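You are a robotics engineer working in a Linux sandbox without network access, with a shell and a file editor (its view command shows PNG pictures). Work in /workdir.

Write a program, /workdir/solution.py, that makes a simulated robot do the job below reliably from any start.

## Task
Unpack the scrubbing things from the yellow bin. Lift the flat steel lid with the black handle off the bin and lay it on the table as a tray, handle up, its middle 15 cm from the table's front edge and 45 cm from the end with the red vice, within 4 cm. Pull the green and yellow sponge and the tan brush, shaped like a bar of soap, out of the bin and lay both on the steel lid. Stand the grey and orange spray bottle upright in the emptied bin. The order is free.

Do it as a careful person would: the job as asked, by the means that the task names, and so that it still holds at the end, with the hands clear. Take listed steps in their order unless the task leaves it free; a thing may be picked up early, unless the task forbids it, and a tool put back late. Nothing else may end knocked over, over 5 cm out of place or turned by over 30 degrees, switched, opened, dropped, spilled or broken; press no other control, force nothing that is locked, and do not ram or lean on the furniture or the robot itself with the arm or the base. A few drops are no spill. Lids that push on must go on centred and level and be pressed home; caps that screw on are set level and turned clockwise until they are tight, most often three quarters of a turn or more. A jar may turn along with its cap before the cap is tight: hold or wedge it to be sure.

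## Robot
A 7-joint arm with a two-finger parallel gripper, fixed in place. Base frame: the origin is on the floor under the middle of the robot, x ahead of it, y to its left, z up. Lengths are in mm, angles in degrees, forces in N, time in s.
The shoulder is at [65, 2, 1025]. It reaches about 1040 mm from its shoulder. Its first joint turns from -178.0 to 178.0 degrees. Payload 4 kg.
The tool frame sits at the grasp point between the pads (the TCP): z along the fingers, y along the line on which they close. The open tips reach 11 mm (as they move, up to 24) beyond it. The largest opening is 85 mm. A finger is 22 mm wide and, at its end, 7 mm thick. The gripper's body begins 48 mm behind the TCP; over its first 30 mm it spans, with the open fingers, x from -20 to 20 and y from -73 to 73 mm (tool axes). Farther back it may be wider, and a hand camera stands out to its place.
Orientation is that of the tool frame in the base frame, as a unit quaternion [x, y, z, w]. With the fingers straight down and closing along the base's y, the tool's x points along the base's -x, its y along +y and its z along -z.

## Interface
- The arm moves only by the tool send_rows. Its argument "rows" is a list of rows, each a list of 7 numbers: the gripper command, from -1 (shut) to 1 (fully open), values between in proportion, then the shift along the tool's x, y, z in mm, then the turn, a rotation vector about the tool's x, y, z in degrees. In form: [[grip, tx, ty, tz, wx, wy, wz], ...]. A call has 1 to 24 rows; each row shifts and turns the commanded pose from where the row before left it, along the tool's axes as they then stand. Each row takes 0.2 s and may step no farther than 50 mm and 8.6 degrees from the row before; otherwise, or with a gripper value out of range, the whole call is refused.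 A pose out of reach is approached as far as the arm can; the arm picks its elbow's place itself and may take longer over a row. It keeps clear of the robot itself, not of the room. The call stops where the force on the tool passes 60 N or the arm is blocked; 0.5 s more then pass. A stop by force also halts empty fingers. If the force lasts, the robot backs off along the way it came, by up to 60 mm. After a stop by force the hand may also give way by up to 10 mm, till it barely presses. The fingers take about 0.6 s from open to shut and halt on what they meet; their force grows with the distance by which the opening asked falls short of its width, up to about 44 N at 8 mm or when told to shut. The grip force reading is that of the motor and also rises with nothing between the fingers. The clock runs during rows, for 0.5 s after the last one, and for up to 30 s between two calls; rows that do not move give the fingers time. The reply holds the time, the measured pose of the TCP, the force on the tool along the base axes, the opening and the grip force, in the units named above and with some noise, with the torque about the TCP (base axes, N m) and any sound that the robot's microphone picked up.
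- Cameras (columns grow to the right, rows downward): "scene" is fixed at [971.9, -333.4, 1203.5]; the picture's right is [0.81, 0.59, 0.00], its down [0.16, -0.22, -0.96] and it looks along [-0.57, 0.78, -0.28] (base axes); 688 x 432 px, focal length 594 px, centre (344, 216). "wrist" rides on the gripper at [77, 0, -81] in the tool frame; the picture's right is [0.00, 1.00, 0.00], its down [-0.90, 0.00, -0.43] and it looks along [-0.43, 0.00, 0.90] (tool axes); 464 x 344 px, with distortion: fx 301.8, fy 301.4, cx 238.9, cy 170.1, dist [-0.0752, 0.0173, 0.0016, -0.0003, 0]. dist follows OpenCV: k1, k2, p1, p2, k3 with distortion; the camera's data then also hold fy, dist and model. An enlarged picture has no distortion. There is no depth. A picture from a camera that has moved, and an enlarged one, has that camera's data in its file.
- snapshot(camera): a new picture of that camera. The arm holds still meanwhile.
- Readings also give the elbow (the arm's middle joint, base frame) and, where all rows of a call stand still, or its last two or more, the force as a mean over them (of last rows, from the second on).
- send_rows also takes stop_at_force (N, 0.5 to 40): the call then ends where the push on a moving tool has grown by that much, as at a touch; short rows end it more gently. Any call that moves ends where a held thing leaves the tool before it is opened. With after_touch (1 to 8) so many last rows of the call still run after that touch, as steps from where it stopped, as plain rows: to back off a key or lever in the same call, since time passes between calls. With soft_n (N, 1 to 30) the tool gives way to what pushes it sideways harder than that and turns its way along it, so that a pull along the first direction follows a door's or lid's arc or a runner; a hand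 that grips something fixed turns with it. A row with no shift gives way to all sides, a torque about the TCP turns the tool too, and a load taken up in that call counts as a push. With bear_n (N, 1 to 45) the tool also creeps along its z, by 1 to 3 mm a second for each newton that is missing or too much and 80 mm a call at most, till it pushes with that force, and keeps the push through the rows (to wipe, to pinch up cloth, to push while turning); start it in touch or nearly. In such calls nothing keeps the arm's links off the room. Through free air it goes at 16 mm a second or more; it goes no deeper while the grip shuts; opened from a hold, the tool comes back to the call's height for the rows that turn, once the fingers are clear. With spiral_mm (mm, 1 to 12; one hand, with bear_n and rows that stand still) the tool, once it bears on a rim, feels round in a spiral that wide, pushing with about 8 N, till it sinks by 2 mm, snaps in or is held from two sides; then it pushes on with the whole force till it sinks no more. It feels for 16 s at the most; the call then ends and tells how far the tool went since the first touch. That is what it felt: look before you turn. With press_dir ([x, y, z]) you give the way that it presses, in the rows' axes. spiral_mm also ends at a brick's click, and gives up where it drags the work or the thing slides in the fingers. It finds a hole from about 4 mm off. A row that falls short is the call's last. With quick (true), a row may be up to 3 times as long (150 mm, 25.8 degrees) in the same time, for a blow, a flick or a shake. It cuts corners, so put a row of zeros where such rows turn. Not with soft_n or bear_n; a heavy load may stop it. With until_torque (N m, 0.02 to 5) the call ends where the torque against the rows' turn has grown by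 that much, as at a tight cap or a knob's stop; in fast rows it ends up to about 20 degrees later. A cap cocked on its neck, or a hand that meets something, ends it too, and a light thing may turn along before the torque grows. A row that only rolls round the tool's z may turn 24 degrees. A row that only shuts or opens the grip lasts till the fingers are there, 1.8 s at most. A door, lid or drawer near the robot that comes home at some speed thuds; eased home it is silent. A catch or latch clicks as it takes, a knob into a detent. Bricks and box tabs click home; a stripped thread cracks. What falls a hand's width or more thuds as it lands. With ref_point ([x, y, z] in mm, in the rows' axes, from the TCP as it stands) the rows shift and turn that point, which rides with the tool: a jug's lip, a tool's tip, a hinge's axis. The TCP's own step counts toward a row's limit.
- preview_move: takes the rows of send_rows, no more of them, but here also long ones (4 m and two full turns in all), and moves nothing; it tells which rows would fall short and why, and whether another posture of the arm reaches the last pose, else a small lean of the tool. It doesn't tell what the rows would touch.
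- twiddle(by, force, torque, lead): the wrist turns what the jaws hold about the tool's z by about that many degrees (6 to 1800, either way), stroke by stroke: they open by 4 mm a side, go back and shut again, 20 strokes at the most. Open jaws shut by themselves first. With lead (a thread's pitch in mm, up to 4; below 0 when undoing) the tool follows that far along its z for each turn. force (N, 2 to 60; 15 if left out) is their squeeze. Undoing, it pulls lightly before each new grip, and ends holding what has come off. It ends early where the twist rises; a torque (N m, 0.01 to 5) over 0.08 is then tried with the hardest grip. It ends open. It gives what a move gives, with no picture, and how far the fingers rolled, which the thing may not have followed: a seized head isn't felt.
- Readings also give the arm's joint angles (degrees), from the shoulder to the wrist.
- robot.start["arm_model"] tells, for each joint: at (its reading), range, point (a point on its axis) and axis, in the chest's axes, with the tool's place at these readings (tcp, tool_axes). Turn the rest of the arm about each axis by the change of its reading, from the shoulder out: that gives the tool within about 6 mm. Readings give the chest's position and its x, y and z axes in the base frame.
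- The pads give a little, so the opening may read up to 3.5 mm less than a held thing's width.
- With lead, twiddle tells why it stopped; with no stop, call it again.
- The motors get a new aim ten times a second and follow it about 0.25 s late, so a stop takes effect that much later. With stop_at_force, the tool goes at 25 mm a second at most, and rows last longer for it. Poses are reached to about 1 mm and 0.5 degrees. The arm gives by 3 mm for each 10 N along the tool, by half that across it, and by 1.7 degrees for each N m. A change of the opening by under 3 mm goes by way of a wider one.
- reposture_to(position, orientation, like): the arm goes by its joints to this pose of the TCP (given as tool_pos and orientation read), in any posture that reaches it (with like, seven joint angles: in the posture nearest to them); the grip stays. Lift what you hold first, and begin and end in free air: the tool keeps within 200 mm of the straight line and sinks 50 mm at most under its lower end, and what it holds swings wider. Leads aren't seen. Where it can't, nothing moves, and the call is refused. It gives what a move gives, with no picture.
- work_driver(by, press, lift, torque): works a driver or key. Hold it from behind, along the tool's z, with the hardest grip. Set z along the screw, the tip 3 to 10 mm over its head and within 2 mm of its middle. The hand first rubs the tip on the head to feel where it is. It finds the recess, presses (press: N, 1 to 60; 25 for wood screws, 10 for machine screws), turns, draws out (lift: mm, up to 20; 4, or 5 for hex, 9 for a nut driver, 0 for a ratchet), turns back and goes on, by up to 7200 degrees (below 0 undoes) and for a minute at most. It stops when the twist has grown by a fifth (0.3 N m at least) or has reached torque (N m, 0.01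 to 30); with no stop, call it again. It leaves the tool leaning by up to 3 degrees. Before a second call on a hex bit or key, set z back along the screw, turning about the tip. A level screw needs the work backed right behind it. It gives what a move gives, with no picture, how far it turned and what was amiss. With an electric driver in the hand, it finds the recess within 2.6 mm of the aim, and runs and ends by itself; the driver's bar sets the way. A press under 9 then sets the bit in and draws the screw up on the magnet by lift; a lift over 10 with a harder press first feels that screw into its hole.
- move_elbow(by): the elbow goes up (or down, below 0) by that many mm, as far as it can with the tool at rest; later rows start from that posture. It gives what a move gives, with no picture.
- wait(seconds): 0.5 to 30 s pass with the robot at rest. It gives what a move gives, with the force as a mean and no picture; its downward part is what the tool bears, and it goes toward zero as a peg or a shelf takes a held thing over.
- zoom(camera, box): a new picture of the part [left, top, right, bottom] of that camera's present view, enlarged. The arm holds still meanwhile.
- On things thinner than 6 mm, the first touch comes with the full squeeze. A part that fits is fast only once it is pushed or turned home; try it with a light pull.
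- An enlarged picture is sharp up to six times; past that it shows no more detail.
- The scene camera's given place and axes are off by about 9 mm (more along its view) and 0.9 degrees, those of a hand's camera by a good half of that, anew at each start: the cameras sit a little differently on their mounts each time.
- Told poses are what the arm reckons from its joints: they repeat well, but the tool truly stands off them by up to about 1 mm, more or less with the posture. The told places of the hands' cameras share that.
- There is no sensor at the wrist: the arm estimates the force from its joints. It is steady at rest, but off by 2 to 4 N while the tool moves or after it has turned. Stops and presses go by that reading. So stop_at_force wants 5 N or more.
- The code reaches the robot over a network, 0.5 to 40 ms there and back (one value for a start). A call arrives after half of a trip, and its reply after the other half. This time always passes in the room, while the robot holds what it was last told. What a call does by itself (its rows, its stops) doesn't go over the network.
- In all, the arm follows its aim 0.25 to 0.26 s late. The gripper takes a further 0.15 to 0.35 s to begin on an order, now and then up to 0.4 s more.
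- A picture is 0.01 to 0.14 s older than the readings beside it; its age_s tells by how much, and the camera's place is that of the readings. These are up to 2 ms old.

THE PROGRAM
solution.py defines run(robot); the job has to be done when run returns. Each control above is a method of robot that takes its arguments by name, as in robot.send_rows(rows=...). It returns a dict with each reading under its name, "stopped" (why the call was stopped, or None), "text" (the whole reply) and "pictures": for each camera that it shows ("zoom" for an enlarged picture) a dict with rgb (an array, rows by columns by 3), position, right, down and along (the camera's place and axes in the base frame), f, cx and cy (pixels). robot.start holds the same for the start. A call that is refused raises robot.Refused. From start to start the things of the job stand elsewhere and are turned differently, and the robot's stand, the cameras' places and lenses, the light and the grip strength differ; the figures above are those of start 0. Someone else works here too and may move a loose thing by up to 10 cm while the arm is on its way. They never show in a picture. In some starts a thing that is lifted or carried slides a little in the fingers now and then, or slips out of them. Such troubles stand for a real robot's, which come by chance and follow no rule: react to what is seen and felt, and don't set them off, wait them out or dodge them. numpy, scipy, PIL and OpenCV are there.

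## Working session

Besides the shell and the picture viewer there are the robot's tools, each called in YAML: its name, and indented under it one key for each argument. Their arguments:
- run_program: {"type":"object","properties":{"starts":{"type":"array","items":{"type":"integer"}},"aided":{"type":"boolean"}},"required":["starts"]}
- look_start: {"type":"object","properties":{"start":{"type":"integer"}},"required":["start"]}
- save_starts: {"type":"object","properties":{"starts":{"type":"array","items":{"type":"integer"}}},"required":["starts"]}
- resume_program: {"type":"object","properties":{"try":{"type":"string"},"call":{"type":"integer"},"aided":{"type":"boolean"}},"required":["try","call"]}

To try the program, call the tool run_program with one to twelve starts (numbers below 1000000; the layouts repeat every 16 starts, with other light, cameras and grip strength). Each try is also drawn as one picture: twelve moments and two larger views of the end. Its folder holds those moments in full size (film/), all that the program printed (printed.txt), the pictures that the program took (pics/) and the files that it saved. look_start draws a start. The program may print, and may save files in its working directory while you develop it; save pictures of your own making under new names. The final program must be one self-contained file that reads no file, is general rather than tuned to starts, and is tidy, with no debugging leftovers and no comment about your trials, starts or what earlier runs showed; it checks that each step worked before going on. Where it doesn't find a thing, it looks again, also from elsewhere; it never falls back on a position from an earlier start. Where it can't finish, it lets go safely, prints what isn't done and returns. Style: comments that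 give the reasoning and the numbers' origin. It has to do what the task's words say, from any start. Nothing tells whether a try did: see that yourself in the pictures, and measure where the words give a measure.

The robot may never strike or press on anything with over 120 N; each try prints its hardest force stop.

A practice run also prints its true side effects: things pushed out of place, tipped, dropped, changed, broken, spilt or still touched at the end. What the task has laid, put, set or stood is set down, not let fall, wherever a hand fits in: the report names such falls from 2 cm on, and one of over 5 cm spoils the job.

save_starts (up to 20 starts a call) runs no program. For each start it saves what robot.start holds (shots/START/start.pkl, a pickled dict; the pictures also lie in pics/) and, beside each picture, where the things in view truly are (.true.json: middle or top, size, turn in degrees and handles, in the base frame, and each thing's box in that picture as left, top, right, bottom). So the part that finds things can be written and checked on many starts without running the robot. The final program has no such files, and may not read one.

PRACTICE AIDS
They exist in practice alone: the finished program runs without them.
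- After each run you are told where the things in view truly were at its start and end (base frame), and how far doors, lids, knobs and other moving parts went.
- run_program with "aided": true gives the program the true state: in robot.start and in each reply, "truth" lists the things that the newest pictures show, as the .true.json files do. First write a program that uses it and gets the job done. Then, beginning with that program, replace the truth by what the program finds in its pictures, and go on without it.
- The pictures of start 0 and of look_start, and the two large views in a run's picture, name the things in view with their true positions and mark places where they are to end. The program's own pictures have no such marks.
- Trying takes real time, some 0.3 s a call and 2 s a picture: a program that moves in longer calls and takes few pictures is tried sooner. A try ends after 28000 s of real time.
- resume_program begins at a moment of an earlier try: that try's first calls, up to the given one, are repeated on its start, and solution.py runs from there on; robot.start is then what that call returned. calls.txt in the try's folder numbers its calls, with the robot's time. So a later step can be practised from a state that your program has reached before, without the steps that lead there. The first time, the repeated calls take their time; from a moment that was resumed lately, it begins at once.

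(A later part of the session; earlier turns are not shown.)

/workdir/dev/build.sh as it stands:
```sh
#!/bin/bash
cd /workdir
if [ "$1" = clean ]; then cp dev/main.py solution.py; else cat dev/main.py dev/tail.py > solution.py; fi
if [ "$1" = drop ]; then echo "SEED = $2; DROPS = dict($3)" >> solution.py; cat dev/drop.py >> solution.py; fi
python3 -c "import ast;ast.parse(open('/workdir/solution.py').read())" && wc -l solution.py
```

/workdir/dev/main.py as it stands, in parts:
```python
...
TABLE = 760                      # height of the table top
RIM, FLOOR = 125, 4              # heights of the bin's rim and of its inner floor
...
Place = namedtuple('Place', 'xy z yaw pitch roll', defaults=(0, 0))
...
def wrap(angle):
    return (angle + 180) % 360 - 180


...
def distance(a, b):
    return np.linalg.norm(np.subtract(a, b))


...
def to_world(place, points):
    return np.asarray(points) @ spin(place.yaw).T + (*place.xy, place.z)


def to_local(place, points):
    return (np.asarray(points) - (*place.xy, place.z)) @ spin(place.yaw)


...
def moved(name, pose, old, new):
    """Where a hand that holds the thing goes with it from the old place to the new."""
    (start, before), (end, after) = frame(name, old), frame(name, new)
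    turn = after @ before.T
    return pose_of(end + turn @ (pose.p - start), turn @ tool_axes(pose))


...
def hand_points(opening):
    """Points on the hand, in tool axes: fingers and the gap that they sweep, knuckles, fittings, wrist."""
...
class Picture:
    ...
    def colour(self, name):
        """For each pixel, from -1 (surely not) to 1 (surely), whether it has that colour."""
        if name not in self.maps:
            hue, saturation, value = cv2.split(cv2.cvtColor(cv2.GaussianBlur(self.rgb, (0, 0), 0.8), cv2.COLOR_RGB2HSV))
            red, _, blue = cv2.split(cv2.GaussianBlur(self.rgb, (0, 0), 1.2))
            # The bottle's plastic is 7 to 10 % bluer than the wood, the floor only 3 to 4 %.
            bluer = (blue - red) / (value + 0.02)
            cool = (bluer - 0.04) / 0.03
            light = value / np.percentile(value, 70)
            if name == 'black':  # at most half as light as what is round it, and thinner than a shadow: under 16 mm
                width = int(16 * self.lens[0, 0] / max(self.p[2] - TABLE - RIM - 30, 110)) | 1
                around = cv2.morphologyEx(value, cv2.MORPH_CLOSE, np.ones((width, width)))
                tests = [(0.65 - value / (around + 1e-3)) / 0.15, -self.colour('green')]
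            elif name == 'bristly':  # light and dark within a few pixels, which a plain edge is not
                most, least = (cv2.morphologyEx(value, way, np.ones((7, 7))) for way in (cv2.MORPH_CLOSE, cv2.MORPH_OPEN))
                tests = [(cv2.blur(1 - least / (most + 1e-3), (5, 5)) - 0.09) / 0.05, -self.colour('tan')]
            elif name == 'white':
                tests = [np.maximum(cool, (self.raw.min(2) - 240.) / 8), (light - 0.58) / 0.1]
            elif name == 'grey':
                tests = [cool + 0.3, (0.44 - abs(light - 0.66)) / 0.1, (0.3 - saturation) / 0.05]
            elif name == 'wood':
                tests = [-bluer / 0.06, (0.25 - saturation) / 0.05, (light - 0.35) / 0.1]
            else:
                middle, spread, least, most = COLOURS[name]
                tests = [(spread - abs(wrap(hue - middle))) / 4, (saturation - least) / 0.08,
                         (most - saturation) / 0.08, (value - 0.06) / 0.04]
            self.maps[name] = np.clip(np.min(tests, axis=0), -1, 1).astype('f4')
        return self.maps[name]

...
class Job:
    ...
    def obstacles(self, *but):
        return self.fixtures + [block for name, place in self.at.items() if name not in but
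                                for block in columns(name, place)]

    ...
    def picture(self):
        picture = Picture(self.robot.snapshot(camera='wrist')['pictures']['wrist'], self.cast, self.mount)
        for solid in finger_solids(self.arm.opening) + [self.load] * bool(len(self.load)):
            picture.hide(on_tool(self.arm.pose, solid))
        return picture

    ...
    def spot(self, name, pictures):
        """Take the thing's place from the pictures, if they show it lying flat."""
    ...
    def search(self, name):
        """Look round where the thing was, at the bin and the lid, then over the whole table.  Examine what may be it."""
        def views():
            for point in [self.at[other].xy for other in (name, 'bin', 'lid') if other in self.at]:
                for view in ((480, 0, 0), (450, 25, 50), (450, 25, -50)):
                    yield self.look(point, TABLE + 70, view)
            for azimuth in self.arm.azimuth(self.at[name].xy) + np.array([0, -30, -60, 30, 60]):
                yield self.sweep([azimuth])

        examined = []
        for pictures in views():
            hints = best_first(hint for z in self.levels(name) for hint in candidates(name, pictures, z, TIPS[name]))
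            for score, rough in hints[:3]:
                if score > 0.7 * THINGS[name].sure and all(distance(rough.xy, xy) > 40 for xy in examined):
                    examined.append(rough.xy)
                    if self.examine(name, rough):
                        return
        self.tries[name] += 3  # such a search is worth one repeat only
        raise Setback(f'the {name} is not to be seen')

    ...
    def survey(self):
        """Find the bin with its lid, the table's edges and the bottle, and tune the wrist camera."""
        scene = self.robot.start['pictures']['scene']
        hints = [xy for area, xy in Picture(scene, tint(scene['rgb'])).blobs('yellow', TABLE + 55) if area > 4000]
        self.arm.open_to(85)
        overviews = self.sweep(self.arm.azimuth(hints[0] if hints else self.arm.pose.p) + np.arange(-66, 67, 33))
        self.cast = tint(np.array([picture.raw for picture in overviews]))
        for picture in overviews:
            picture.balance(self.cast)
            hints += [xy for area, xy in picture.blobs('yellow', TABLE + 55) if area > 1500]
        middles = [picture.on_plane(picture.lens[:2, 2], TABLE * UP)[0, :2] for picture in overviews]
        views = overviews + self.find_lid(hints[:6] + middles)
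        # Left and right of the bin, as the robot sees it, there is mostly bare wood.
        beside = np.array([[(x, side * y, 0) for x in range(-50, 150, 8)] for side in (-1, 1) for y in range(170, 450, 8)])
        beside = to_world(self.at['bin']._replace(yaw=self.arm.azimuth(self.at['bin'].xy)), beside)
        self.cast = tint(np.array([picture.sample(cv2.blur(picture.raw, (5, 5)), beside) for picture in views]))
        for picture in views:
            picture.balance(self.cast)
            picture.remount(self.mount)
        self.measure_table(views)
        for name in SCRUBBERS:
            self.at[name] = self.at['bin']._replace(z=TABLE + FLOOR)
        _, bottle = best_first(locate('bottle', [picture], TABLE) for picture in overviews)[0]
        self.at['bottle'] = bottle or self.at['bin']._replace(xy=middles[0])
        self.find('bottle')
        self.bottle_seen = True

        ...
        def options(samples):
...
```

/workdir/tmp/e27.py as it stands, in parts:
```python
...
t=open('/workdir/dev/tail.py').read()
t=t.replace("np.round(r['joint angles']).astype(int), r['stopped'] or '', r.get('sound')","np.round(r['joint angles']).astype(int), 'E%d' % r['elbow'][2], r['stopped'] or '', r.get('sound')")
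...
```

```bash
cd /workdir; sed -n 1130,1451p dev/main.py
```

```text
    def grasps(self, name, place):
        """The ways to take the thing, as (cost, clearance, pose) with the best first."""
        if name in SCRUBBERS:
            return self.scrubber_grasps(name, place)
        upright, blocks = place._replace(pitch=0, roll=0), self.obstacles(name)
        if name == 'lid':  # the pads' middle on the handle's bar, the tips 4 mm off the plate
            holds = [(0, Pose(to_world(upright, (0, 0, 31)), place.yaw + flip, lean))
                     for flip, lean in product((0, 180), range(-20, 21, 5))]
        else:  # the head's flat sides over the neck, clear of the trigger, the tips just above the collar
            twists = range(-10, 11, 10) if tipped(place) else range(-30, 31, 10)  # as far as the opening allows
            holds = [(abs(twist), Pose(to_world(upright, (0, 0, 209)), place.yaw + flip + twist, lean))
                     for flip, lean, twist in product((0, 180), range(-45, 46, 5), twists)]
        if name == 'bottle' and tipped(place):  # or the neck under the trigger's tip, from the side or half from behind
            neck = to_world(upright, (0, 0, 145))
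            for side, turn, lean, way in product((-1, 1), range(30, 101, 10), range(55, 91, 5), (-1, 1)):
                hold = Pose(neck, place.yaw + side * turn + 180 * (way < 0), way * lean)
                holds.append((lean / 3 - 15 + abs(turn - 80) / 5, backed(hold, 7)))
            blocks.append(Block(place.xy, 0, 900, 900, TABLE - 3))
        poses = [(cost, moved(name, hold, upright, place)) for cost, hold in holds]
        options = [(cost + abs(pose.lean) / 5 + abs(pose.roll) / 3, pose) for cost, pose in poses if abs(pose.roll) < 75]
        return self.roomiest(options, self.grip.open, blocks, self.rise(name, place))

    def berths(self, name, place):
        """The places where the thing may end, as (cost, place)."""
        if name == 'lid':  # lengthwise along the edge if it fits; up to 20 mm of the 40 allowed may go to clear the bin
            return [(abs(x) / 2 + 10 * (turn % 180 > 0), Place(to_world(self.goal, (x, 0, 0))[:2], TABLE, self.goal.yaw + turn))
                    for turn, x in product(range(0, 360, 90), range(-20, 21, 5))]
        if name == 'bottle':
            box = self.at['bin']
            return [(abs(wrap(box.yaw + turn - place.yaw)) / 40 + 3 * (turn % 90 > 0), Place(box.xy, TABLE + FLOOR, box.yaw + turn))
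                    for turn in range(0, 360, 30)]
        lid, out = self.at['lid'], []
        pitch = place.pitch - np.clip(place.pitch, -40, 40)  # as much as the wrist can take out
        for turn, x, side in product(range(0, 360, 90), range(-90, 91, 15), (-1, 0, 1)):
            y = side * (70 - THINGS[name].size[turn % 180 == 0] / 2)  # 14 mm in from the plate's edge
            berth = Place(to_world(lid, (x, y, 0))[:2], lid.z + 3, lid.yaw + turn, pitch, place.roll)
            margin = inset(footprint(name, berth), 'lid', lid)
            # The brush goes beside the handle, which leaves both ends for the sponge; both keep off the table's edge.
            if margin > 5:
                out.append((max(0, 14 - margin) ** 2 / 4 + abs(wrap(berth.yaw - place.yaw)) / 90 + abs(x) / 5 * (name == 'brush')
                            + to_local(self.goal, np.r_[berth.xy, 0])[1] / 25, berth))
        return out

    def set_downs(self, name, place, grasp):
        """The poses from which a thing, taken at that place with that grasp, can be let go where it belongs."""
        place, options = as_held(name, place, grasp), []
        for cost, berth in self.berths(name, place):
            blocks = [block for block in self.obstacles(name) if block.top > berth.z + 1]
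            room = clearances(footprint(name, berth), blocks).min()
            if room > 4:
                options.append((cost + max(0, 18 - room) ** 2 / 4, moved(name, grasp, place, berth)._replace(roll=0), berth))
        if not options:
            return []
        blocks = [block for block in self.obstacles(name) if block.top > TABLE + FLOOR + 1]
        ranked = self.roomiest(options, self.grip.open, blocks, self.rise(name, options[0][2]))
        return [(pose, berth) for _, room, pose, berth in ranked if room > 1]

    def way_up(self, place):
        """Poses that raise the fallen bottle about its foot, which may slide and turn to suit the arm, and its end place."""
        foot, axes = frame('bottle', place)
        in_bin = inset(foot, 'bin', self.at['bin']) > 0
        # The foot rolls over its edge, 26 mm from its middle.
        middle = self.at['bin'].xy if in_bin else foot[:2] - 26 * axes[:2, 2]
        shifts = [np.zeros(2)] + [by * heading(a) for by in (40, 80, 120) for a in range(0, 360, 45) if not in_bin]
        skin, blocks = hand_points(self.grip.open), [block for block in self.obstacles('bottle') if block.top > TABLE + 5]
        ends = [(np.linalg.norm(shift) / 5 + abs(turn) / 10, Place(middle + shift, TABLE, place.yaw + turn))
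                for shift, turn in product(shifts, range(-150, 151, 30))]
        ends = [(cost, end) for cost, end in ends
                if clearances(footprint('bottle', end), blocks).min() > 8 and (in_bin or self.on_table(end.xy))]
        grasps = [(cost, grasp) for cost, room, grasp in self.grasps('bottle', place) if room > 1][:20]
        for (_, grasp), (_, end) in sorted(product(grasps, ends), key=lambda pair: pair[0][0] + pair[1][0]):
            way = [grasp]
            for share in np.linspace(0.1, 1, 7):
                stage = anchored('bottle', (0, 0, 0), foot + share * (np.r_[end.xy, 0] - foot),
                                 *(place[2:] + share * np.subtract(end[2:], place[2:])))
                way.append(moved('bottle', grasp, place, stage._replace(z=place.z + 3)))
            if all(map(self.arm.reaches, way + [backed(way[-1], 70)])):
                if min(clearances(on_tool(pose, skin), blocks).min() for pose in way[2:]) > 6:
                    return way, end
        raise Setback('there is no way to stand the bottle up')

    # ---- handling

    def approach(self, above, pose):
        if not self.get_to(above):
            self.failed.append(pose)
            raise Setback('the arm does not reach there')

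    def drag_clear(self, name):
        """Slide the brush or the sponge, with the shut fingertips on its back, to where the hand fits round it."""
        arm, place, blocks = self.arm, self.at[name], self.obstacles(name)
        if self.host(name) == 'bin':  # onto its middle line; the other scrubber may be nudged by 8 mm
            spots = [to_world(self.at['bin'], (x, 0, 0))[:2] for x in range(-60, 61, 15)]
            # The bin's floor is 8 mm smaller all round than its rim.
            spots = [xy for xy in spots if inset(footprint(name, place._replace(xy=xy)), 'bin', self.at['bin']) > 10]
            others, least = self.obstacles(name, 'bin', 'lid'), -8
        else:
            spots = [place.xy + length * heading(turn) for turn, length in product(range(0, 360, 45), (25, 55))]
            others, least = [block for block in blocks if block.top > place.z + 4], 0
        ends = []
        for xy in spots:
            way = [footprint(name, place._replace(xy=place.xy + share * (xy - place.xy))) for share in (0.6, 1)]
            if distance(xy, place.xy) > 5 and clearances(np.array(way), others).min() > least and self.on_table(xy):
                ends += [(cost + 50 * (room < 2) + distance(xy, place.xy) / 5, xy)
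                         for cost, room, _ in self.grasps(name, place._replace(xy=xy))[:1]]
        if not ends:
            raise Setback(f'there is no room to slide the {name}')
        shift = np.r_[min(ends, key=lambda end: end[0])[1] - place.xy, 0]
        top = np.r_[place.xy, bounds(name, place).top]
        options = [((abs(lean) + abs(roll)) / 5, tips_at(top, 0, self.at['bin'].yaw + turn, lean, roll))
                   for turn, lean, roll in product(range(0, 360, 90), (-10, 0, 10), range(-20, 21, 5))]
        # A block moved back by the shift stands to the start of the stroke as the block does to its end.
        ranked = self.roomiest(options, 0, blocks + [b._replace(xy=b.xy - shift[:2]) for b in blocks], 150)
        if not ranked or ranked[0][1] < 0:
            raise Setback(f'the hand cannot get at the {name}')
        touch = ranked[0][2]
        self.approach(raised(touch, 130), touch)
        arm.open_to(0)
        if arm.feel(raised(touch, 10), 8) > 4:
            self.failed.append(touch)
            raise Setback(f'the hand met something above the {name}')
        # 5 mm into the sponge is about 3 N, too little to take the bin along; the hard brush stops the hand.
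        depth = 1 if arm.move(raised(touch, -5), 15, stop_at_force=5) else 0
        touch = touch._replace(p=np.r_[touch.p[:2], arm.pose.p[2] - depth])
        arm.go(touch, 15)
        arm.go(touch._replace(p=touch.p + shift), 25)
        self.at[name] = place._replace(xy=place.xy + shift[:2])

    def holds(self):
        return self.grip.least < self.arm.opening < self.grip.most and self.arm.state['finger_force'] > 1.5

    def take(self, name, grasp):
        """Come down round the thing, looking twice on the way, and grip it."""
        arm, place = self.arm, self.at[name]
        # At 38 mm from the grasp the tips are just short of the thing.  A tilted handle or neck is met head-on.
        near = backed(grasp, 38) if tipped(place) and name not in SCRUBBERS else raised(grasp, 38)
        self.approach(raised(near, self.rise(name, place) - 38), grasp)
        arm.open_to(self.grip.open)
        for pose in (near, grasp):
            self.still_there(name)
            # Among the odds and ends where it may have fallen, a shallower grip has to do.
            if arm.feel(pose, 8) > (11 if name in self.fallen and name in SCRUBBERS else 5):
                self.failed.append(grasp)
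                raise Setback(f'the hand met something above the {name}')
        arm.open_to(self.grip.shut)
        if not self.holds():
            raise Setback(f'the fingers did not close on the {name}')

    def set_down(self, name, pose, berth):
        """Lower the thing till it bears, which is early if it has slid in the fingers.  Returns whether it is down."""
        short = self.arm.feel(raised(pose, -12), 6) - 12
        if not self.holds():
            raise Setback(f'the {name} left the fingers')
        if short > (45 if name == 'bottle' else 25):
            self.failed.append(pose)
            return False
        self.at[name] = berth
        self.fallen.discard(name)
        return True

    def target_moved(self, name):
        """Look past the held thing at the bin or the lid.  Half hidden, the bin may seem 25 mm off."""
        believed = self.at[name]
        if self.spot(name, [self.picture()]) and distance(self.at[name].xy, believed.xy) > (30 if name == 'bin' else 12):
            return True
        self.at[name] = believed
        return False

    def deliver(self, name, place, grasp):
        """Try up to three berths.  Returns whether the thing is down on one."""
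        for _ in range(3):
            for pose, berth in self.set_downs(name, place, grasp)[:1]:
                above = raised(pose, self.rise(name, berth))
                if not self.travel(above, 130):
                    self.failed.append(pose)
                elif name == 'lid' or not self.target_moved('bin' if name == 'bottle' else 'lid'):
                    if self.set_down(name, pose, berth):
                        return True
                    self.arm.go(above, 70)
        return False

    def carry(self, name, place, grasp):
        """Lift the held thing and set it down where it belongs, or else back where it was."""
        arm, rise = self.arm, self.rise(name, place)
        # Under the bin's ledge, draw the thing 8 mm clear of it on the way up.
        ledge = to_local(self.at['bin'], footprint(name, place))[:, 0].min() + 93
        shift = max(0, -ledge) if self.host(name, place) == 'bin' else 0
        out = grasp._replace(p=grasp.p + np.r_[shift * heading(self.at['bin'].yaw), 0])
        why = f'there was no room to set the {name} down'
        try:
            for height in sorted({45, rise}):
                arm.go(raised(out, height), 70)
            if self.holds() and self.deliver(name, place, grasp):
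                return
        except Setback as setback:
            why = str(setback)
        if not self.holds():
            self.fallen.add(name)
            self.bottle_seen &= name != 'bottle'
            raise Setback(f'the {name} left the fingers')
        try:
            self.travel(raised(out, rise), 130)
        finally:
            self.set_down(name, arm.pose._replace(p=np.r_[arm.pose.p[:2], grasp.p[2]]), place)
        raise Setback(why)

    def stand_up(self):
        """Stand the fallen bottle up where it lies; if the arm gives out, lay it down again."""
        arm, place = self.arm, self.at['bottle']
        way, end = self.way_up(place)
        try:
            self.take('bottle', way[0])
            self.fallen.add('bottle')
            gone = list(takewhile(lambda pose: arm.go(pose, 70), way))
            if len(gone) < len(way):
                self.failed.append(way[0])
                for pose in reversed(gone):
                    arm.go(pose, 70)
                raise Setback('the arm does not reach to stand the bottle up')
            arm.feel(raised(way[-1], TABLE - place.z - 12), 6)
            self.at['bottle'] = end
        finally:
            arm.open_to(self.grip.open)
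            arm.move(backed(arm.pose, 70), 70)  # out from under the head

    def transfer(self, name):
        """Take a thing to where it belongs.  Whatever happens, the hand ends empty and clear."""
        arm, place = self.arm, self.at[name]
        riders = {other: self.at[other] for other in SCRUBBERS
                  if name == 'lid' and other in self.at and self.host(other) == 'lid'}
        grasps = self.grasps(name, place)
        for other in riders:
            del self.at[other]
        grasp = next((pose for _, room, pose in grasps[:150] if room > 1 and self.set_downs(name, place, pose)), None)
        try:
            if grasp:
                self.take(name, grasp)
                solid = np.vstack([footprint(name, Place(np.zeros(2), 0, 0)), HULLS[name]])
                self.load = (on_thing(name, as_held(name, place, grasp), solid) - grasp.p) @ tool_axes(grasp)
                del self.at[name]
                self.carry(name, place, grasp)
            elif name in SCRUBBERS:
                self.drag_clear(name)
            else:
                raise Setback(f'there is no way to take the {name} to its place')
        finally:
            self.load = np.zeros((0, 3))
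            self.at.setdefault(name, place._replace(xy=arm.pose.p[:2]))
            for other, rider in riders.items():
                self.at[other] = rider._replace(xy=self.at['lid'].xy)
            if grasp:
                arm.open_to(self.grip.open)
            # Straight up, till the tips are 30 mm above the bottle, or above the bin's rim.
            top = TABLE + (230 if name == 'bottle' else RIM + 30 * (name == 'lid')) + 50
            arm.move(self.lifted(arm.pose, top), 100)

    # ---- the rounds

    def in_place(self, name):
        """Look whether the thing is where the task wants it."""
        if name == 'bottle' and self.host(name) != 'bin':
            self.find('bin')
        self.find(name)
        place = self.at[name]
        if name == 'lid':
            return not tipped(place) and place.z == TABLE and distance(place.xy, self.goal.xy) < 25
        if name == 'bottle':
            self.bottle_seen = True
            return not tipped(place) and self.host(name) == 'bin'
        return (not place.pitch and self.host(name) == 'lid'
                and inset(footprint(name, place), 'lid', self.at['lid']) > -3)

    def one_round(self):
        """Check the things in their order and move the first that needs it.  Returns whether there was one.

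        Each gets eight tries.  Without the lid in place the rest cannot be done.
        """
        self.undone = list(ORDER)
        # If one scrubber is hard to get, taking out the other makes room.
        for name in ('lid', *sorted(SCRUBBERS, key=lambda name: self.tries[name] // 3), 'bottle'):
            if self.tries[name] > 8 or name != 'lid' and 'lid' in self.undone:
                continue
            self.tries[name] += 1
            # What has fallen into its place is set down properly all the same, if that can be done.
            if self.in_place(name) and (name not in self.fallen or self.tries[name] > 6):
                self.tries[name] -= 1
                self.undone.remove(name)
            elif self.tries[name] <= 8:
                self.grip = grip_for(name, self.at[name])
                if name == 'bottle' and tipped(self.at[name]):
                    self.stand_up()
                else:
                    self.transfer(name)
                return True
        return False

    def work(self):
        """Survey, three times at most, and then go round till nothing is left that can be done."""
        while True:
            try:
                if not self.goal and self.tries['survey'] < 3:
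                    self.tries['survey'] += 1
                    self.survey()
                if not self.goal or not self.one_round():
                    return
            except Setback as why:
                print(f'Looking again: {why}.')
                with suppress(Setback):
                    self.unwind()


def run(robot):
    job = Job(robot)
    try:
        job.work()
    except robot.Refused as why:
        print(f'Stopped: {why}.')
    if job.undone:
        print(f'Not in place, or not seen to be: {", ".join(job.undone)}.')
    else:
        print('Done: the lid is on the table with the brush and the sponge on it, and the bottle stands in the bin.')
```

```bash
cd /workdir; cp dev/main.py dev/main_025b.py; cat > tmp/pol.py <<'EOF'
s = open('dev/main.py').read()
def rep(a, b):
    global s
    assert s.count(a) == 1, (s.count(a), a)
    s = s.replace(a, b)
rep("""                most, least = (cv2.morphologyEx(value, way, np.ones((7, 7))) for way in (cv2.MORPH_CLOSE, cv2.MORPH_OPEN))
""", """                most, least = (cv2.morphologyEx(value, way, np.ones((7, 7)))
                               for way in (cv2.MORPH_CLOSE, cv2.MORPH_OPEN))
""")
rep('''        """Look round where the thing was, at the bin and the lid, then over the whole table.  Examine what may be it."""
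''', '''        """Look where the thing was, at the bin and the lid, then over the whole table.  Examine what may be it."""
''')
rep("""        beside = np.array([[(x, side * y, 0) for x in range(-50, 150, 8)] for side in (-1, 1) for y in range(170, 450, 8)])
""", """        beside = np.array([[(x, side * y, 0) for x in range(-50, 150, 8)]
                           for side in (-1, 1) for y in range(170, 450, 8)])
""")
rep("""        options = [(cost + abs(pose.lean) / 5 + abs(pose.roll) / 3, pose) for cost, pose in poses if abs(pose.roll) < 75]
""", """        options = [(cost + abs(pose.lean) / 5 + abs(pose.roll) / 3, pose)
                   for cost, pose in poses if abs(pose.roll) < 75]
""")
rep("""            return [(abs(x) / 2 + 10 * (turn % 180 > 0), Place(to_world(self.goal, (x, 0, 0))[:2], TABLE, self.goal.yaw + turn))
""", """            return [(abs(x) / 2 + 10 * (turn % 180 > 0),
                     Place(to_world(self.goal, (x, 0, 0))[:2], TABLE, self.goal.yaw + turn))
""")
rep("""        if name == 'bottle':
            box = self.at['bin']
            return [(abs(wrap(box.yaw + turn - place.yaw)) / 40 + 3 * (turn % 90 > 0), Place(box.xy, TABLE + FLOOR, box.yaw + turn))
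                    for turn in range(0, 360, 30)]
""", """        if name == 'bottle':  # in the middle, turned little and square to the walls if it can be
            box = self.at['bin']
            return [(abs(wrap(box.yaw + turn - place.yaw)) / 40 + 3 * (turn % 90 > 0),
                     Place(box.xy, TABLE + FLOOR, box.yaw + turn)) for turn in range(0, 360, 30)]
""")
rep("""                out.append((max(0, 14 - margin) ** 2 / 4 + abs(wrap(berth.yaw - place.yaw)) / 90 + abs(x) / 5 * (name == 'brush')
                            + to_local(self.goal, np.r_[berth.xy, 0])[1] / 25, berth))
""", """                out.append((max(0, 14 - margin) ** 2 / 4 + abs(wrap(berth.yaw - place.yaw)) / 90
                            + abs(x) / 5 * (name == 'brush') + to_local(self.goal, np.r_[berth.xy, 0])[1] / 25, berth))
""")
rep("""                options.append((cost + max(0, 18 - room) ** 2 / 4, moved(name, grasp, place, berth)._replace(roll=0), berth))
""", """                pose = moved(name, grasp, place, berth)._replace(roll=0)
                options.append((cost + max(0, 18 - room) ** 2 / 4, pose, berth))
""")
rep('''        """Poses that raise the fallen bottle about its foot, which may slide and turn to suit the arm, and its end place."""
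''', '''        """Poses that raise the fallen bottle about its foot, and its end place.  The foot may slide to suit the arm."""
''')
rep("""        skin, blocks = hand_points(self.grip.open), [block for block in self.obstacles('bottle') if block.top > TABLE + 5]
""", """        skin = hand_points(self.grip.open)
        blocks = [block for block in self.obstacles('bottle') if block.top > TABLE + 5]
""")
rep("""        if self.spot(name, [self.picture()]) and distance(self.at[name].xy, believed.xy) > (30 if name == 'bin' else 12):
""", """        allowed = 30 if name == 'bin' else 12
        if self.spot(name, [self.picture()]) and distance(self.at[name].xy, believed.xy) > allowed:
""")
open('dev/main.py', 'w').write(s)
EOF
python3 tmp/pol.py; awk 'length>120 {print FNR": "length}' dev/main.py; dev/build.sh clean
cat > tmp/unused.py <<'EOF'
import ast, re
src = open('/workdir/dev/main.py').read()
tree = ast.parse(src)
names = [n.name for n in ast.walk(tree) if isinstance(n, (ast.FunctionDef, ast.ClassDef))]
names += [t.id for n in tree.body if isinstance(n, ast.Assign) for tt in n.targets for t in ast.walk(tt) if isinstance(t, ast.Name)]
names += [a.asname or a.name for n in tree.body if isinstance(n, (ast.Import, ast.ImportFrom)) for a in n.names]
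for n in names:
    if len(re.findall(r'\b%s\b' % n, src)) < 2: print('unused', n)
for f in ast.walk(tree):
    if isinstance(f, ast.FunctionDef):
        st = {n.id for n in ast.walk(f) if isinstance(n, ast.Name) and isinstance(n.ctx, ast.Store)}
        ld = {n.id for n in ast.walk(f) if isinstance(n, ast.Name) and isinstance(n.ctx, ast.Load)}
        args = {a.arg for a in f.args.args} - {'self'}
        for n in (st | args) - ld - {'_'}: print(f.name, 'unused local', n)
EOF
python3 tmp/unused.py; grep -n -i -E "truth|open\(|pickle|trial|start [0-9]|debug" solution.py
```

```text
1458 solution.py
unused run
```

run_program:
  starts: [1000,1001,1002,1003,1004,1005,1006,1007]
  aided: false

```text
start 1000: the program ran to its end; ended at 356 s after 157 calls; force stops 0; side effects: none; picture: runs/026_start1000/film.png
truly, at the start (base frame, mm): bath lid middle [509.0, 270.0, 901.0], turned -34.0 degrees; sponge middle [558.0, 236.0, 780.0]; parts brush middle [476.0, 292.0, 781.0], turned -34.0 degrees; degreaser spray middle [814.0, 70.0, 872.0], turned 161.0 degrees; parts bin middle [521.0, 261.0, 822.0], turned 56.0 degrees; degreaser spray trigger middle [843.0, 60.0, 940.0], turned to -0.0 degrees (shut 0.0, open 20.0)
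truly, at the end (base frame, mm): bath lid middle [229.0, 616.0, 776.0], turned -45.0 degrees; table front strip top [516.0, 304.0, 760.0], turned -45.0 degrees; sponge middle [147.0, 662.0, 782.0]; parts brush middle [266.0, 651.0, 783.0], turned -45.0 degrees; degreaser spray middle [530.0, 258.0, 876.0], turned 145.0 degrees; degreaser spray trigger middle [555.0, 241.0, 944.0], turned to -0.0 degrees (shut 0.0, open 20.0); parts bin middle [521.0, 261.0, 822.0], turned 56.0 degrees
truly, parts that move: degreaser spray trigger turns from 0 (shut) to 20 (open) degrees: -0 at the start, -0 to -0 on the way, -0 at the end; pinion turns from 0 (shut) to 360 (open) degrees: -0 at the start, -0 to -0 on the way, -0 at the end; hollow-ended pulley turns from 0 (shut) to 360 (open) degrees: 0 at the start, 0 to 0 on the way, 0 at the end; pinion turns from 0 (shut) to 360 (open) degrees: -0 at the start, -0 to -0 on the way, -0 at the end; pinion turns from 0 (shut) to 360 (open) degrees: -0 at the start, -0 to -0 on the way, -0 at the end; pinion turns from 0 (shut) to 360 (open) degrees: -0 at the start, -0 to -0 on the way, -0 at the end; pinion turns from 0 (shut) to 360 (open) degrees: -0 at the start, -0 to -0 on the way, -0 at the end; motor bell turns from 0 (shut) to 360 (open) degrees: 0.1 at the start, 0.1 to 0.1 on the way, 0.1 at the end
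Done: the lid is on the table with the brush and the sponge on it, and the bottle stands in the bin.

start 1001: the program ran to its end; ended at 348 s after 155 calls; force stops 0; side effects: none; picture: runs/026_start1001/film.png
truly, at the start (base frame, mm): bath lid middle [393.0, 340.0, 901.0], turned -39.0 degrees; sponge middle [440.0, 302.0, 780.0]; parts brush middle [362.0, 365.0, 781.0], turned -39.0 degrees; degreaser spray middle [611.0, 59.0, 872.0], turned 143.0 degrees; parts bin middle [405.0, 330.0, 822.0], turned 51.0 degrees; degreaser spray trigger middle [635.0, 40.0, 940.0], turned to -0.0 degrees (shut 0.0, open 20.0); hollow-ended pulley middle [594.0, 450.0, 790.0], turned to 0.0 degrees (shut 0.0, open 360.0); five-way motor plug middle [585.0, 421.0, 764.0], turned 32.0 degrees; motor lead middle [609.0, 405.0, 766.0]
truly, at the end (base frame, mm): bath lid middle [159.0, 619.0, 776.0], turned -45.0 degrees; sponge middle [78.0, 666.0, 782.0]; parts brush middle [198.0, 655.0, 783.0], turned -46.0 degrees; degreaser spray middle [414.0, 327.0, 876.0], turned 140.0 degrees; motor bin top [405.0, 330.0, 764.0], turned 51.0 degrees; degreaser spray trigger middle [438.0, 308.0, 944.0], turned to -0.0 degrees (shut 0.0, open 20.0); parts bin middle [405.0, 330.0, 822.0], turned 51.0 degrees
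truly, parts that move: degreaser spray trigger turns from 0 (shut) to 20 (open) degrees: -0 at the start, -0 to -0 on the way, -0 at the end; hollow-ended pulley turns from 0 (shut) to 360 (open) degrees: 0 at the start, 0 to 0 on the way, 0 at the end; pinion turns from 0 (shut) to 360 (open) degrees: -0 at the start, -0 to -0 on the way, -0 at the end; pinion turns from 0 (shut) to 360 (open) degrees: -0 at the start, -0 to -0 on the way, -0 at the end; pinion turns from 0 (shut) to 360 (open) degrees: -0 at the start, -0 to -0 on the way, -0 at the end; motor bell turns from 0 (shut) to 360 (open) degrees: 0.1 at the start, 0.1 to 0.1 on the way, 0.1 at the end; brass gear turns from 0 (shut) to 360 (open) degrees: 0 at the start, 0 to 0 on the way, 0 at the end; large flanged pulley turns from 0 (shut) to 360 (open) degrees: 0 at the start, 0 to 0 on the way, 0 at the end
Done: the lid is on the table with the brush and the sponge on it, and the bottle stands in the bin.

start 1002: the program ran to its end; ended at 368 s after 157 calls; force stops 0; side effects: none; picture: runs/026_start1002/film.png
truly, at the start (base frame, mm): bath lid middle [369.0, 404.0, 901.0], turned -19.0 degrees; sponge middle [426.0, 384.0, 780.0]; parts brush middle [331.0, 417.0, 781.0], turned -19.0 degrees; degreaser spray middle [627.0, 230.0, 872.0], turned -141.0 degrees; parts bin middle [383.0, 399.0, 822.0], turned 71.0 degrees
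truly, at the end (base frame, mm): bath lid middle [156.0, 689.0, 776.0], turned -45.0 degrees; sponge middle [200.0, 605.0, 782.0]; parts brush middle [205.0, 713.0, 783.0], turned -45.0 degrees; degreaser spray middle [386.0, 409.0, 876.0], turned -110.0 degrees; motor bin top [383.0, 399.0, 764.0], turned 71.0 degrees; degreaser spray trigger middle [397.0, 438.0, 944.0], turned to -0.0 degrees (shut 0.0, open 20.0); parts bin middle [383.0, 399.0, 822.0], turned 71.0 degrees
truly, parts that move: degreaser spray trigger turns from 0 (shut) to 20 (open) degrees: -0 at the start, -0 to -0 on the way, -0 at the end; hollow-ended pulley turns from 0 (shut) to 360 (open) degrees: 0 at the start, 0 to 0 on the way, 0 at the end; pinion turns from 0 (shut) to 360 (open) degrees: -0 at the start, -0 to -0 on the way, -0 at the end; pinion turns from 0 (shut) to 360 (open) degrees: -0 at the start, -0 to -0 on the way, -0 at the end; pinion turns from 0 (shut) to 360 (open) degrees: -0 at the start, -0 to -0 on the way, -0 at the end; motor bell turns from 0 (shut) to 360 (open) degrees: 0.1 at the start, 0.1 to 0.1 on the way, 0.1 at the end; large flanged pulley turns from 0 (shut) to 360 (open) degrees: 0 at the start, 0 to 0 on the way, 0 at the end; vice jaw slides from 0 (shut) to 80 (open) mm: 0 at the start, 0 to 0 on the way, 0 at the end
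Done: the lid is on the table with the brush and the sponge on it, and the bottle stands in the bin.

start 1003: the program ran to its end; ended at 384 s after 156 calls; force stops 0; side effects: none; picture: runs/026_start1003/film.png
truly, at the start (base frame, mm): bath lid middle [434.0, 280.0, 901.0], turned 142.0 degrees; sponge middle [386.0, 317.0, 780.0]; parts brush middle [466.0, 256.0, 781.0], turned 142.0 degrees; degreaser spray middle [663.0, 159.0, 872.0], turned -53.0 degrees; degreaser spray trigger middle [645.0, 183.0, 940.0], turned to -0.0 degrees (shut 0.0, open 20.0); parts bin middle [422.0, 289.0, 822.0], turned -128.0 degrees
truly, at the end (base frame, mm): bath lid middle [122.0, 658.0, 776.0], turned 135.0 degrees; table front strip top [410.0, 339.0, 760.0], turned -45.0 degrees; sponge middle [168.0, 577.0, 782.0]; parts brush middle [159.0, 694.0, 783.0], turned -46.0 degrees; degreaser spray middle [416.0, 296.0, 876.0], turned -38.0 degrees; degreaser spray trigger middle [392.0, 314.0, 944.0], turned to -0.0 degrees (shut 0.0, open 20.0); parts bin middle [422.0, 289.0, 822.0], turned -128.0 degrees
truly, parts that move: degreaser spray trigger turns from 0 (shut) to 20 (open) degrees: -0 at the start, -0 to -0 on the way, -0 at the end; hollow-ended pulley turns from 0 (shut) to 360 (open) degrees: 0 at the start, 0 to 0 on the way, 0 at the end; pinion turns from 0 (shut) to 360 (open) degrees: -0 at the start, -0 to -0 on the way, -0 at the end; pinion turns from 0 (shut) to 360 (open) degrees: -0 at the start, -0 to -0 on the way, -0 at the end; pinion turns from 0 (shut) to 360 (open) degrees: -0 at the start, -0 to -0 on the way, -0 at the end; pinion turns from 0 (shut) to 360 (open) degrees: -0 at the start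, -0 to -0 on the way, -0 at the end; motor bell turns from 0 (shut) to 360 (open) degrees: 0.1 at the start, 0.1 to 0.1 on the way, 0.1 at the end; large flanged pulley turns from 0 (shut) to 360 (open) degrees: 0 at the start, 0 to 0 on the way, 0 at the end
Done: the lid is on the table with the brush and the sponge on it, and the bottle stands in the bin.

start 1004: the program ran to its end; ended at 420 s after 184 calls; force stops 0; side effects: none; picture: runs/026_start1004/film.png
truly, at the start (base frame, mm): bath lid middle [387.0, 334.0, 901.0], turned 142.0 degrees; sponge middle [340.0, 371.0, 780.0]; parts brush middle [419.0, 309.0, 781.0], turned 142.0 degrees; degreaser spray middle [580.0, 64.0, 872.0], turned 147.0 degrees; parts bin middle [375.0, 343.0, 822.0], turned -128.0 degrees
truly, at the end (base frame, mm): bath lid middle [188.0, 585.0, 776.0], turned 136.0 degrees; table front strip top [481.0, 269.0, 760.0], turned -45.0 degrees; sponge middle [106.0, 629.0, 782.0]; parts brush middle [225.0, 623.0, 783.0], turned 136.0 degrees; degreaser spray middle [382.0, 340.0, 876.0], turned 141.0 degrees; degreaser spray trigger middle [406.0, 321.0, 944.0], turned to -0.0 degrees (shut 0.0, open 20.0); parts bin middle [375.0, 343.0, 822.0], turned -128.0 degrees
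truly, parts that move: degreaser spray trigger turns from 0 (shut) to 20 (open) degrees: -0 at the start, -0 to -0 on the way, -0 at the end; hollow-ended pulley turns from 0 (shut) to 360 (open) degrees: 0 at the start, 0 to 0 on the way, 0 at the end; pinion turns from 0 (shut) to 360 (open) degrees: -0 at the start, -0 to -0 on the way, -0 at the end; brass gear turns from 0 (shut) to 360 (open) degrees: 0 at the start, 0 to 0 on the way, 0 at the end; motor bell turns from 0 (shut) to 360 (open) degrees: 0.1 at the start, 0.1 to 0.1 on the way, 0.1 at the end; large flanged pulley turns from 0 (shut) to 360 (open) degrees: 0 at the start, 0 to 0 on the way, 0 at the end; vice jaw slides from 0 (shut) to 80 (open) mm: 0 at the start, 0 to 0 on the way, 0 at the end; parts scale tare button slides from 0 (shut) to 2 (open) mm: -0 at the start, -0 to -0 on the way, -0 at the end
Done: the lid is on the table with the brush and the sponge on it, and the bottle stands in the bin.

start 1005: the program ran to its end; ended at 355 s after 158 calls; force stops 0; side effects: none; picture: runs/026_start1005/film.png
truly, at the start (base frame, mm): bath lid middle [425.0, 480.0, 901.0], turned -48.0 degrees; table front strip top [445.0, 375.0, 760.0], turned -45.0 degrees; sponge middle [465.0, 436.0, 780.0]; parts brush middle [398.0, 510.0, 781.0], turned -48.0 degrees; degreaser spray middle [674.0, 182.0, 872.0], turned -164.0 degrees; degreaser spray trigger middle [704.0, 191.0, 940.0], turned to -0.0 degrees (shut 0.0, open 20.0)
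truly, at the end (base frame, mm): bath lid middle [161.0, 687.0, 776.0], turned -45.0 degrees; table front strip top [445.0, 375.0, 760.0], turned -45.0 degrees; sponge middle [206.0, 605.0, 782.0]; parts brush middle [199.0, 723.0, 783.0], turned -45.0 degrees; degreaser spray middle [444.0, 475.0, 876.0], turned -138.0 degrees; motor bin top [435.0, 469.0, 764.0], turned 42.0 degrees; degreaser spray trigger middle [466.0, 496.0, 944.0], turned to -0.0 degrees (shut 0.0, open 20.0); parts bin middle [435.0, 469.0, 822.0], turned 42.0 degrees; brushed motor middle [498.0, 596.0, 779.0], turned 136.0 degrees; brushless motor middle [475.0, 663.0, 775.0], turned -138.0 degrees; motor bell middle [464.0, 676.0, 774.0], turned to 0.1 degrees (shut 0.0, open 360.0); hollow-ended pulley middle [593.0, 521.0, 790.0], turned to 0.0 degrees (shut 0.0, open 360.0)
truly, parts that move: degreaser spray trigger turns from 0 (shut) to 20 (open) degrees: -0 at the start, -0 to -0 on the way, -0 at the end; hollow-ended pulley turns from 0 (shut) to 360 (open) degrees: 0 at the start, 0 to 0 on the way, 0 at the end; pinion turns from 0 (shut) to 360 (open) degrees: -0 at the start, -0 to -0 on the way, -0 at the end; brass gear turns from 0 (shut) to 360 (open) degrees: 0 at the start, 0 to 0 on the way, 0 at the end; motor bell turns from 0 (shut) to 360 (open) degrees: 0.1 at the start, 0.1 to 0.1 on the way, 0.1 at the end; large flanged pulley turns from 0 (shut) to 360 (open) degrees: 0 at the start, 0 to 0 on the way, 0 at the end; vice jaw slides from 0 (shut) to 80 (open) mm: 0 at the start, 0 to 0 on the way, 0 at the end; pinion turns from 0 (shut) to 360 (open) degrees: -0 at the start, -0 to -0 on the way, -0 at the end
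Done: the lid is on the table with the brush and the sponge on it, and the bottle stands in the bin.

start 1006: the program ran to its end; ended at 362 s after 155 calls; force stops 0; side effects: none; picture: runs/026_start1006/film.png
truly, at the start (base frame, mm): bath lid middle [363.0, 407.0, 901.0], turned 162.0 degrees; table front strip top [410.0, 339.0, 760.0], turned -45.0 degrees; sponge middle [306.0, 426.0, 780.0]; parts brush middle [401.0, 395.0, 781.0], turned 162.0 degrees; degreaser spray middle [599.0, 123.0, 872.0], turned -143.0 degrees
truly, at the end (base frame, mm): bath lid middle [124.0, 656.0, 776.0], turned 135.0 degrees; table front strip top [410.0, 339.0, 760.0], turned -45.0 degrees; sponge middle [170.0, 575.0, 782.0]; parts brush middle [162.0, 692.0, 783.0], turned -45.0 degrees; degreaser spray middle [352.0, 422.0, 876.0], turned -109.0 degrees; degreaser spray trigger middle [362.0, 451.0, 944.0], turned to -0.0 degrees (shut 0.0, open 20.0); parts bin middle [349.0, 412.0, 822.0], turned -108.0 degrees; phase wire middle [415.0, 599.0, 767.0]; phase wire middle [412.0, 603.0, 766.0]; phase wire middle [408.0, 606.0, 765.0]; brushed motor middle [463.0, 561.0, 779.0], turned 136.0 degrees
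truly, parts that move: degreaser spray trigger turns from 0 (shut) to 20 (open) degrees: -0 at the start, -0 to -0 on the way, -0 at the end; hollow-ended pulley turns from 0 (shut) to 360 (open) degrees: 0 at the start, 0 to 0 on the way, 0 at the end; pinion turns from 0 (shut) to 360 (open) degrees: -0 at the start, -0 to -0 on the way, -0 at the end; brass gear turns from 0 (shut) to 360 (open) degrees: 0 at the start, 0 to 0 on the way, 0 at the end; motor bell turns from 0 (shut) to 360 (open) degrees: 0.1 at the start, 0.1 to 0.1 on the way, 0.1 at the end; large flanged pulley turns from 0 (shut) to 360 (open) degrees: 0 at the start, 0 to 0 on the way, 0 at the end; vice jaw slides from 0 (shut) to 80 (open) mm: 0 at the start, 0 to 0 on the way, 0 at the end; parts scale tare button slides from 0 (shut) to 2 (open) mm: -0 at the start, -0 to -0 on the way, -0 at the end
Done: the lid is on the table with the brush and the sponge on it, and the bottle stands in the bin.

start 1007: the program ran to its end; ended at 357 s after 156 calls; force stops 0; side effects: none; picture: runs/026_start1007/film.png
truly, at the start (base frame, mm): bath lid middle [395.0, 502.0, 901.0], turned -36.0 degrees; table front strip top [445.0, 375.0, 760.0], turned -45.0 degrees; sponge middle [444.0, 467.0, 780.0]; parts brush middle [363.0, 526.0, 781.0], turned -36.0 degrees; degreaser spray middle [493.0, 218.0, 872.0], turned 61.0 degrees; degreaser spray trigger middle [478.0, 191.0, 940.0], turned to -0.0 degrees (shut 0.0, open 20.0); parts bin middle [407.0, 494.0, 822.0], turned 54.0 degrees
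truly, at the end (base frame, mm): bath lid middle [160.0, 686.0, 776.0], turned -44.0 degrees; table front strip top [445.0, 375.0, 760.0], turned -45.0 degrees; sponge middle [207.0, 607.0, 782.0]; parts brush middle [196.0, 723.0, 783.0], turned -44.0 degrees; degreaser spray middle [403.0, 503.0, 876.0], turned -66.0 degrees; motor bin top [407.0, 494.0, 764.0], turned 54.0 degrees; degreaser spray trigger middle [391.0, 531.0, 944.0], turned to -0.0 degrees (shut 0.0, open 20.0); parts bin middle [407.0, 494.0, 822.0], turned 54.0 degrees; brushed motor middle [498.0, 596.0, 779.0], turned 136.0 degrees
truly, parts that move: degreaser spray trigger turns from 0 (shut) to 20 (open) degrees: -0 at the start, -0 to -0 on the way, -0 at the end; hollow-ended pulley turns from 0 (shut) to 360 (open) degrees: 0 at the start, 0 to 0 on the way, 0 at the end; pinion turns from 0 (shut) to 360 (open) degrees: -0 at the start, -0 to -0 on the way, -0 at the end; brass gear turns from 0 (shut) to 360 (open) degrees: 0 at the start, 0 to 0 on the way, 0 at the end; motor bell turns from 0 (shut) to 360 (open) degrees: 0.1 at the start, 0.1 to 0.1 on the way, 0.1 at the end; large flanged pulley turns from 0 (shut) to 360 (open) degrees: 0 at the start, 0 to 0 on the way, 0 at the end; vice jaw slides from 0 (shut) to 80 (open) mm: 0 at the start, 0 to 0 on the way, 0 at the end; pinion turns from 0 (shut) to 360 (open) degrees: -0 at the start, -0 to -0 on the way, -0 at the end
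Done: the lid is on the table with the brush and the sponge on it, and the bottle stands in the bin.
```

```bash
cd /workdir; cmp dev/main.py solution.py && echo same; for d in runs/026_*; do echo "$d: $(cat $d/printed.txt | tr '\n' '|')"; done
python3 - <<'EOF'
import numpy as np
G={0:(226,693),1:(155,622),7:(155,622),9:(155,622),2:(191,658),6:(191,658),3:(226,622),8:(226,622),4:(261,658),5:(261,658),10:(155,693),13:(155,693),15:(155,693),11:(120,658),14:(120,658),12:(191,587)}
E={1000:(229,616),1001:(159,619),1002:(156,689),1003:(122,658),1004:(188,585),1005:(161,687),1006:(124,656),1007:(160,686)}
for s,p in E.items(): print(s, round(float(np.linalg.norm(np.subtract(p,G[s%16]))),1))
EOF
```

```text
same
runs/026_start1000: Done: the lid is on the table with the brush and the sponge on it, and the bottle stands in the bin.|
runs/026_start1001: Done: the lid is on the table with the brush and the sponge on it, and the bottle stands in the bin.|
runs/026_start1002: Done: the lid is on the table with the brush and the sponge on it, and the bottle stands in the bin.|
runs/026_start1003: Done: the lid is on the table with the brush and the sponge on it, and the bottle stands in the bin.|
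runs/026_start1004: Done: the lid is on the table with the brush and the sponge on it, and the bottle stands in the bin.|
runs/026_start1005: Done: the lid is on the table with the brush and the sponge on it, and the bottle stands in the bin.|
runs/026_start1006: Done: the lid is on the table with the brush and the sponge on it, and the bottle stands in the bin.|
runs/026_start1007: Done: the lid is on the table with the brush and the sponge on it, and the bottle stands in the bin.|
1000 6.7
1001 5.0
1002 4.1
1003 2.0
1004 3.6
1005 8.5
1006 4.5
1007 8.6
```

View /workdir/runs/026_start1004/film.png

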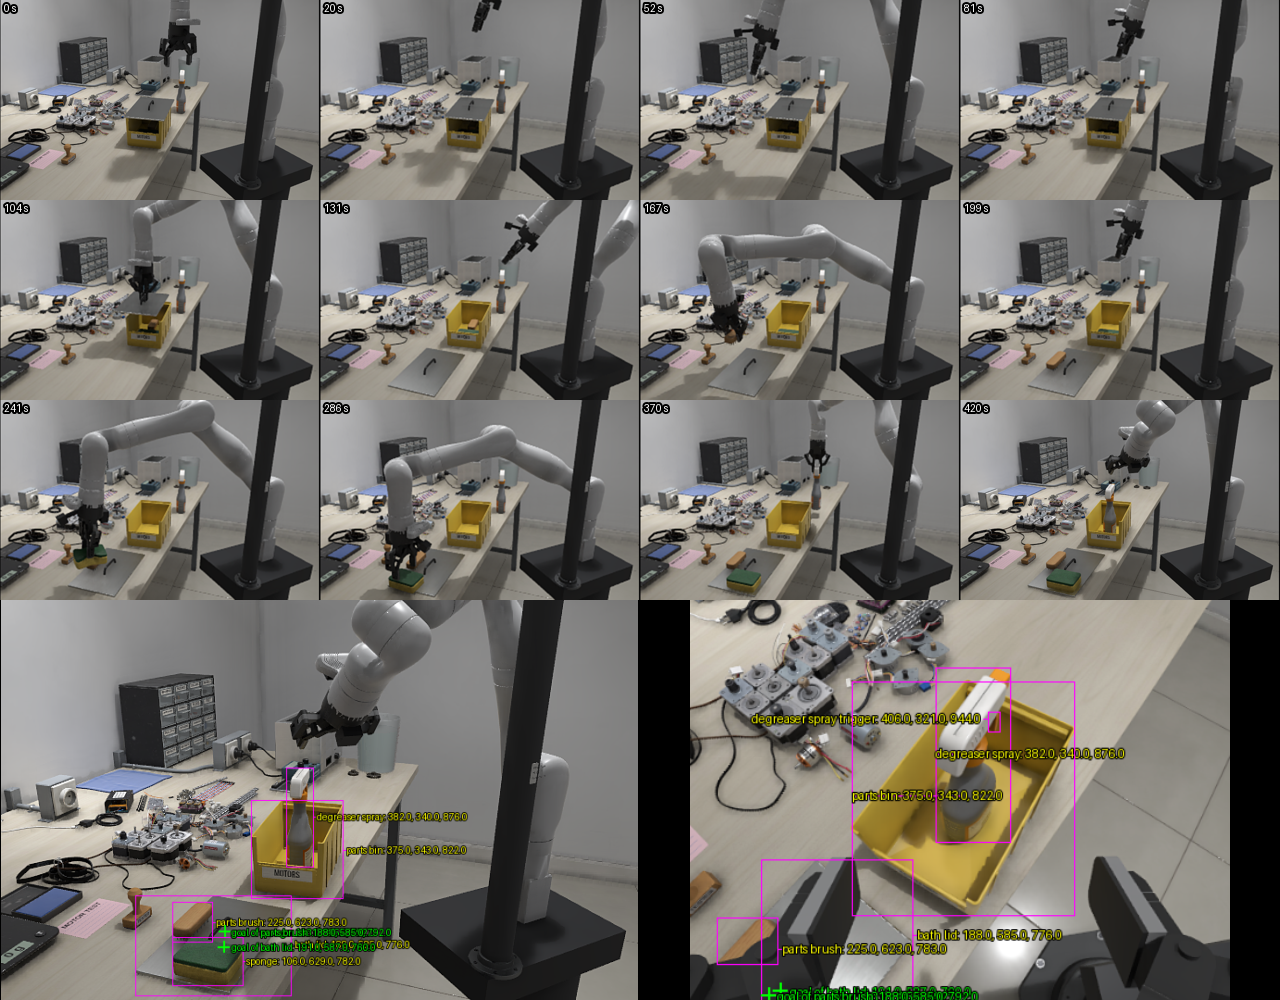

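```bash
cd /workdir/runs/026_start1004; ls . film pics | head -100; sed -n 95,150p calls.txt | cut -c1-200
```

```text
.:
calls.txt
film
film.png
pics
printed.txt
solution.py

film:
00_0s.png
01_20s.png
02_52s.png
03_81s.png
04_104s.png
05_131s.png
06_167s.png
07_199s.png
08_241s.png
09_286s.png
10_370s.png
11_420s.png

pics:
000_scene.json
000_scene.png
000_wrist.json
000_wrist.png
004_wrist.json
004_wrist.png
006_wrist.json
006_wrist.png
009_wrist.json
009_wrist.png
011_wrist.json
011_wrist.png
012_wrist.json
012_wrist.png
015_wrist.json
015_wrist.png
018_wrist.json
018_wrist.png
022_wrist.json
022_wrist.png
024_wrist.json
024_wrist.png
027_wrist.json
027_wrist.png
030_wrist.json
030_wrist.png
032_wrist.json
032_wrist.png
035_wrist.json
035_wrist.png
039_wrist.json
039_wrist.png
042_wrist.json
042_wrist.png
047_wrist.json
047_wrist.png
049_wrist.json
049_wrist.png
068_wrist.json
068_wrist.png
071_wrist.json
071_wrist.png
073_wrist.json
073_wrist.png
075_wrist.json
075_wrist.png
080_wrist.json
080_wrist.png
084_wrist.json
084_wrist.png
094_wrist.json
094_wrist.png
104_wrist.json
104_wrist.png
105_wrist.json
105_wrist.png
107_wrist.json
107_wrist.png
109_wrist.json
109_wrist.png
110_wrist.json
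110_wrist.png
114_wrist.json
114_wrist.png
118_wrist.json
118_wrist.png
127_wrist.json
127_wrist.png
131_wrist.json
131_wrist.png
140_wrist.json
140_wrist.png
142_wrist.json
142_wrist.png
143_wrist.json
143_wrist.png
146_wrist.json
95 213.1 s send_rows
96 215.3 s send_rows
97 216.4 s send_rows
98 218.3 s send_rows
99 221.2 s send_rows
100 227.4 s send_rows
101 231.5 s send_rows
102 231.6 s snapshot
103 240.6 s send_rows
104 243.1 s send_rows
105 243.1 s snapshot
106 250.9 s send_rows
107 252.5 s send_rows
108 253.8 s send_rows
109 256.0 s send_rows
110 258.5 s send_rows
111 261.2 s send_rows
112 262.7 s send_rows
113 262.8 s snapshot
114 265.9 s send_rows
115 265.9 s snapshot
116 266.7 s snapshot
117 269.6 s send_rows
118 269.6 s snapshot
119 278.1 s reposture_to
120 280.7 s send_rows
121 282.2 s send_rows
122 282.2 s snapshot
123 285.9 s send_rows
124 285.9 s snapshot
125 288.3 s send_rows
126 290.8 s send_rows
127 291.9 s send_rows
128 293.6 s send_rows
129 295.7 s send_rows
130 299.7 s send_rows
131 299.7 s snapshot
132 307.1 s send_rows
133 308.2 s send_rows
134 309.9 s send_rows
135 312.7 s send_rows
136 315.1 s send_rows
137 322.8 s reposture_to
138 324.5 s send_rows
139 324.6 s snapshot
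140 328.1 s snapshot
141 328.6 s snapshot
142 332.1 s send_rows
143 332.1 s snapshot
144 334.1 s send_rows
145 334.1 s snapshot
146 340.2 s send_rows
147 340.2 s snapshot
148 349.1 s reposture_to
149 350.0 s send_rows
150 350.0 s snapshot
```

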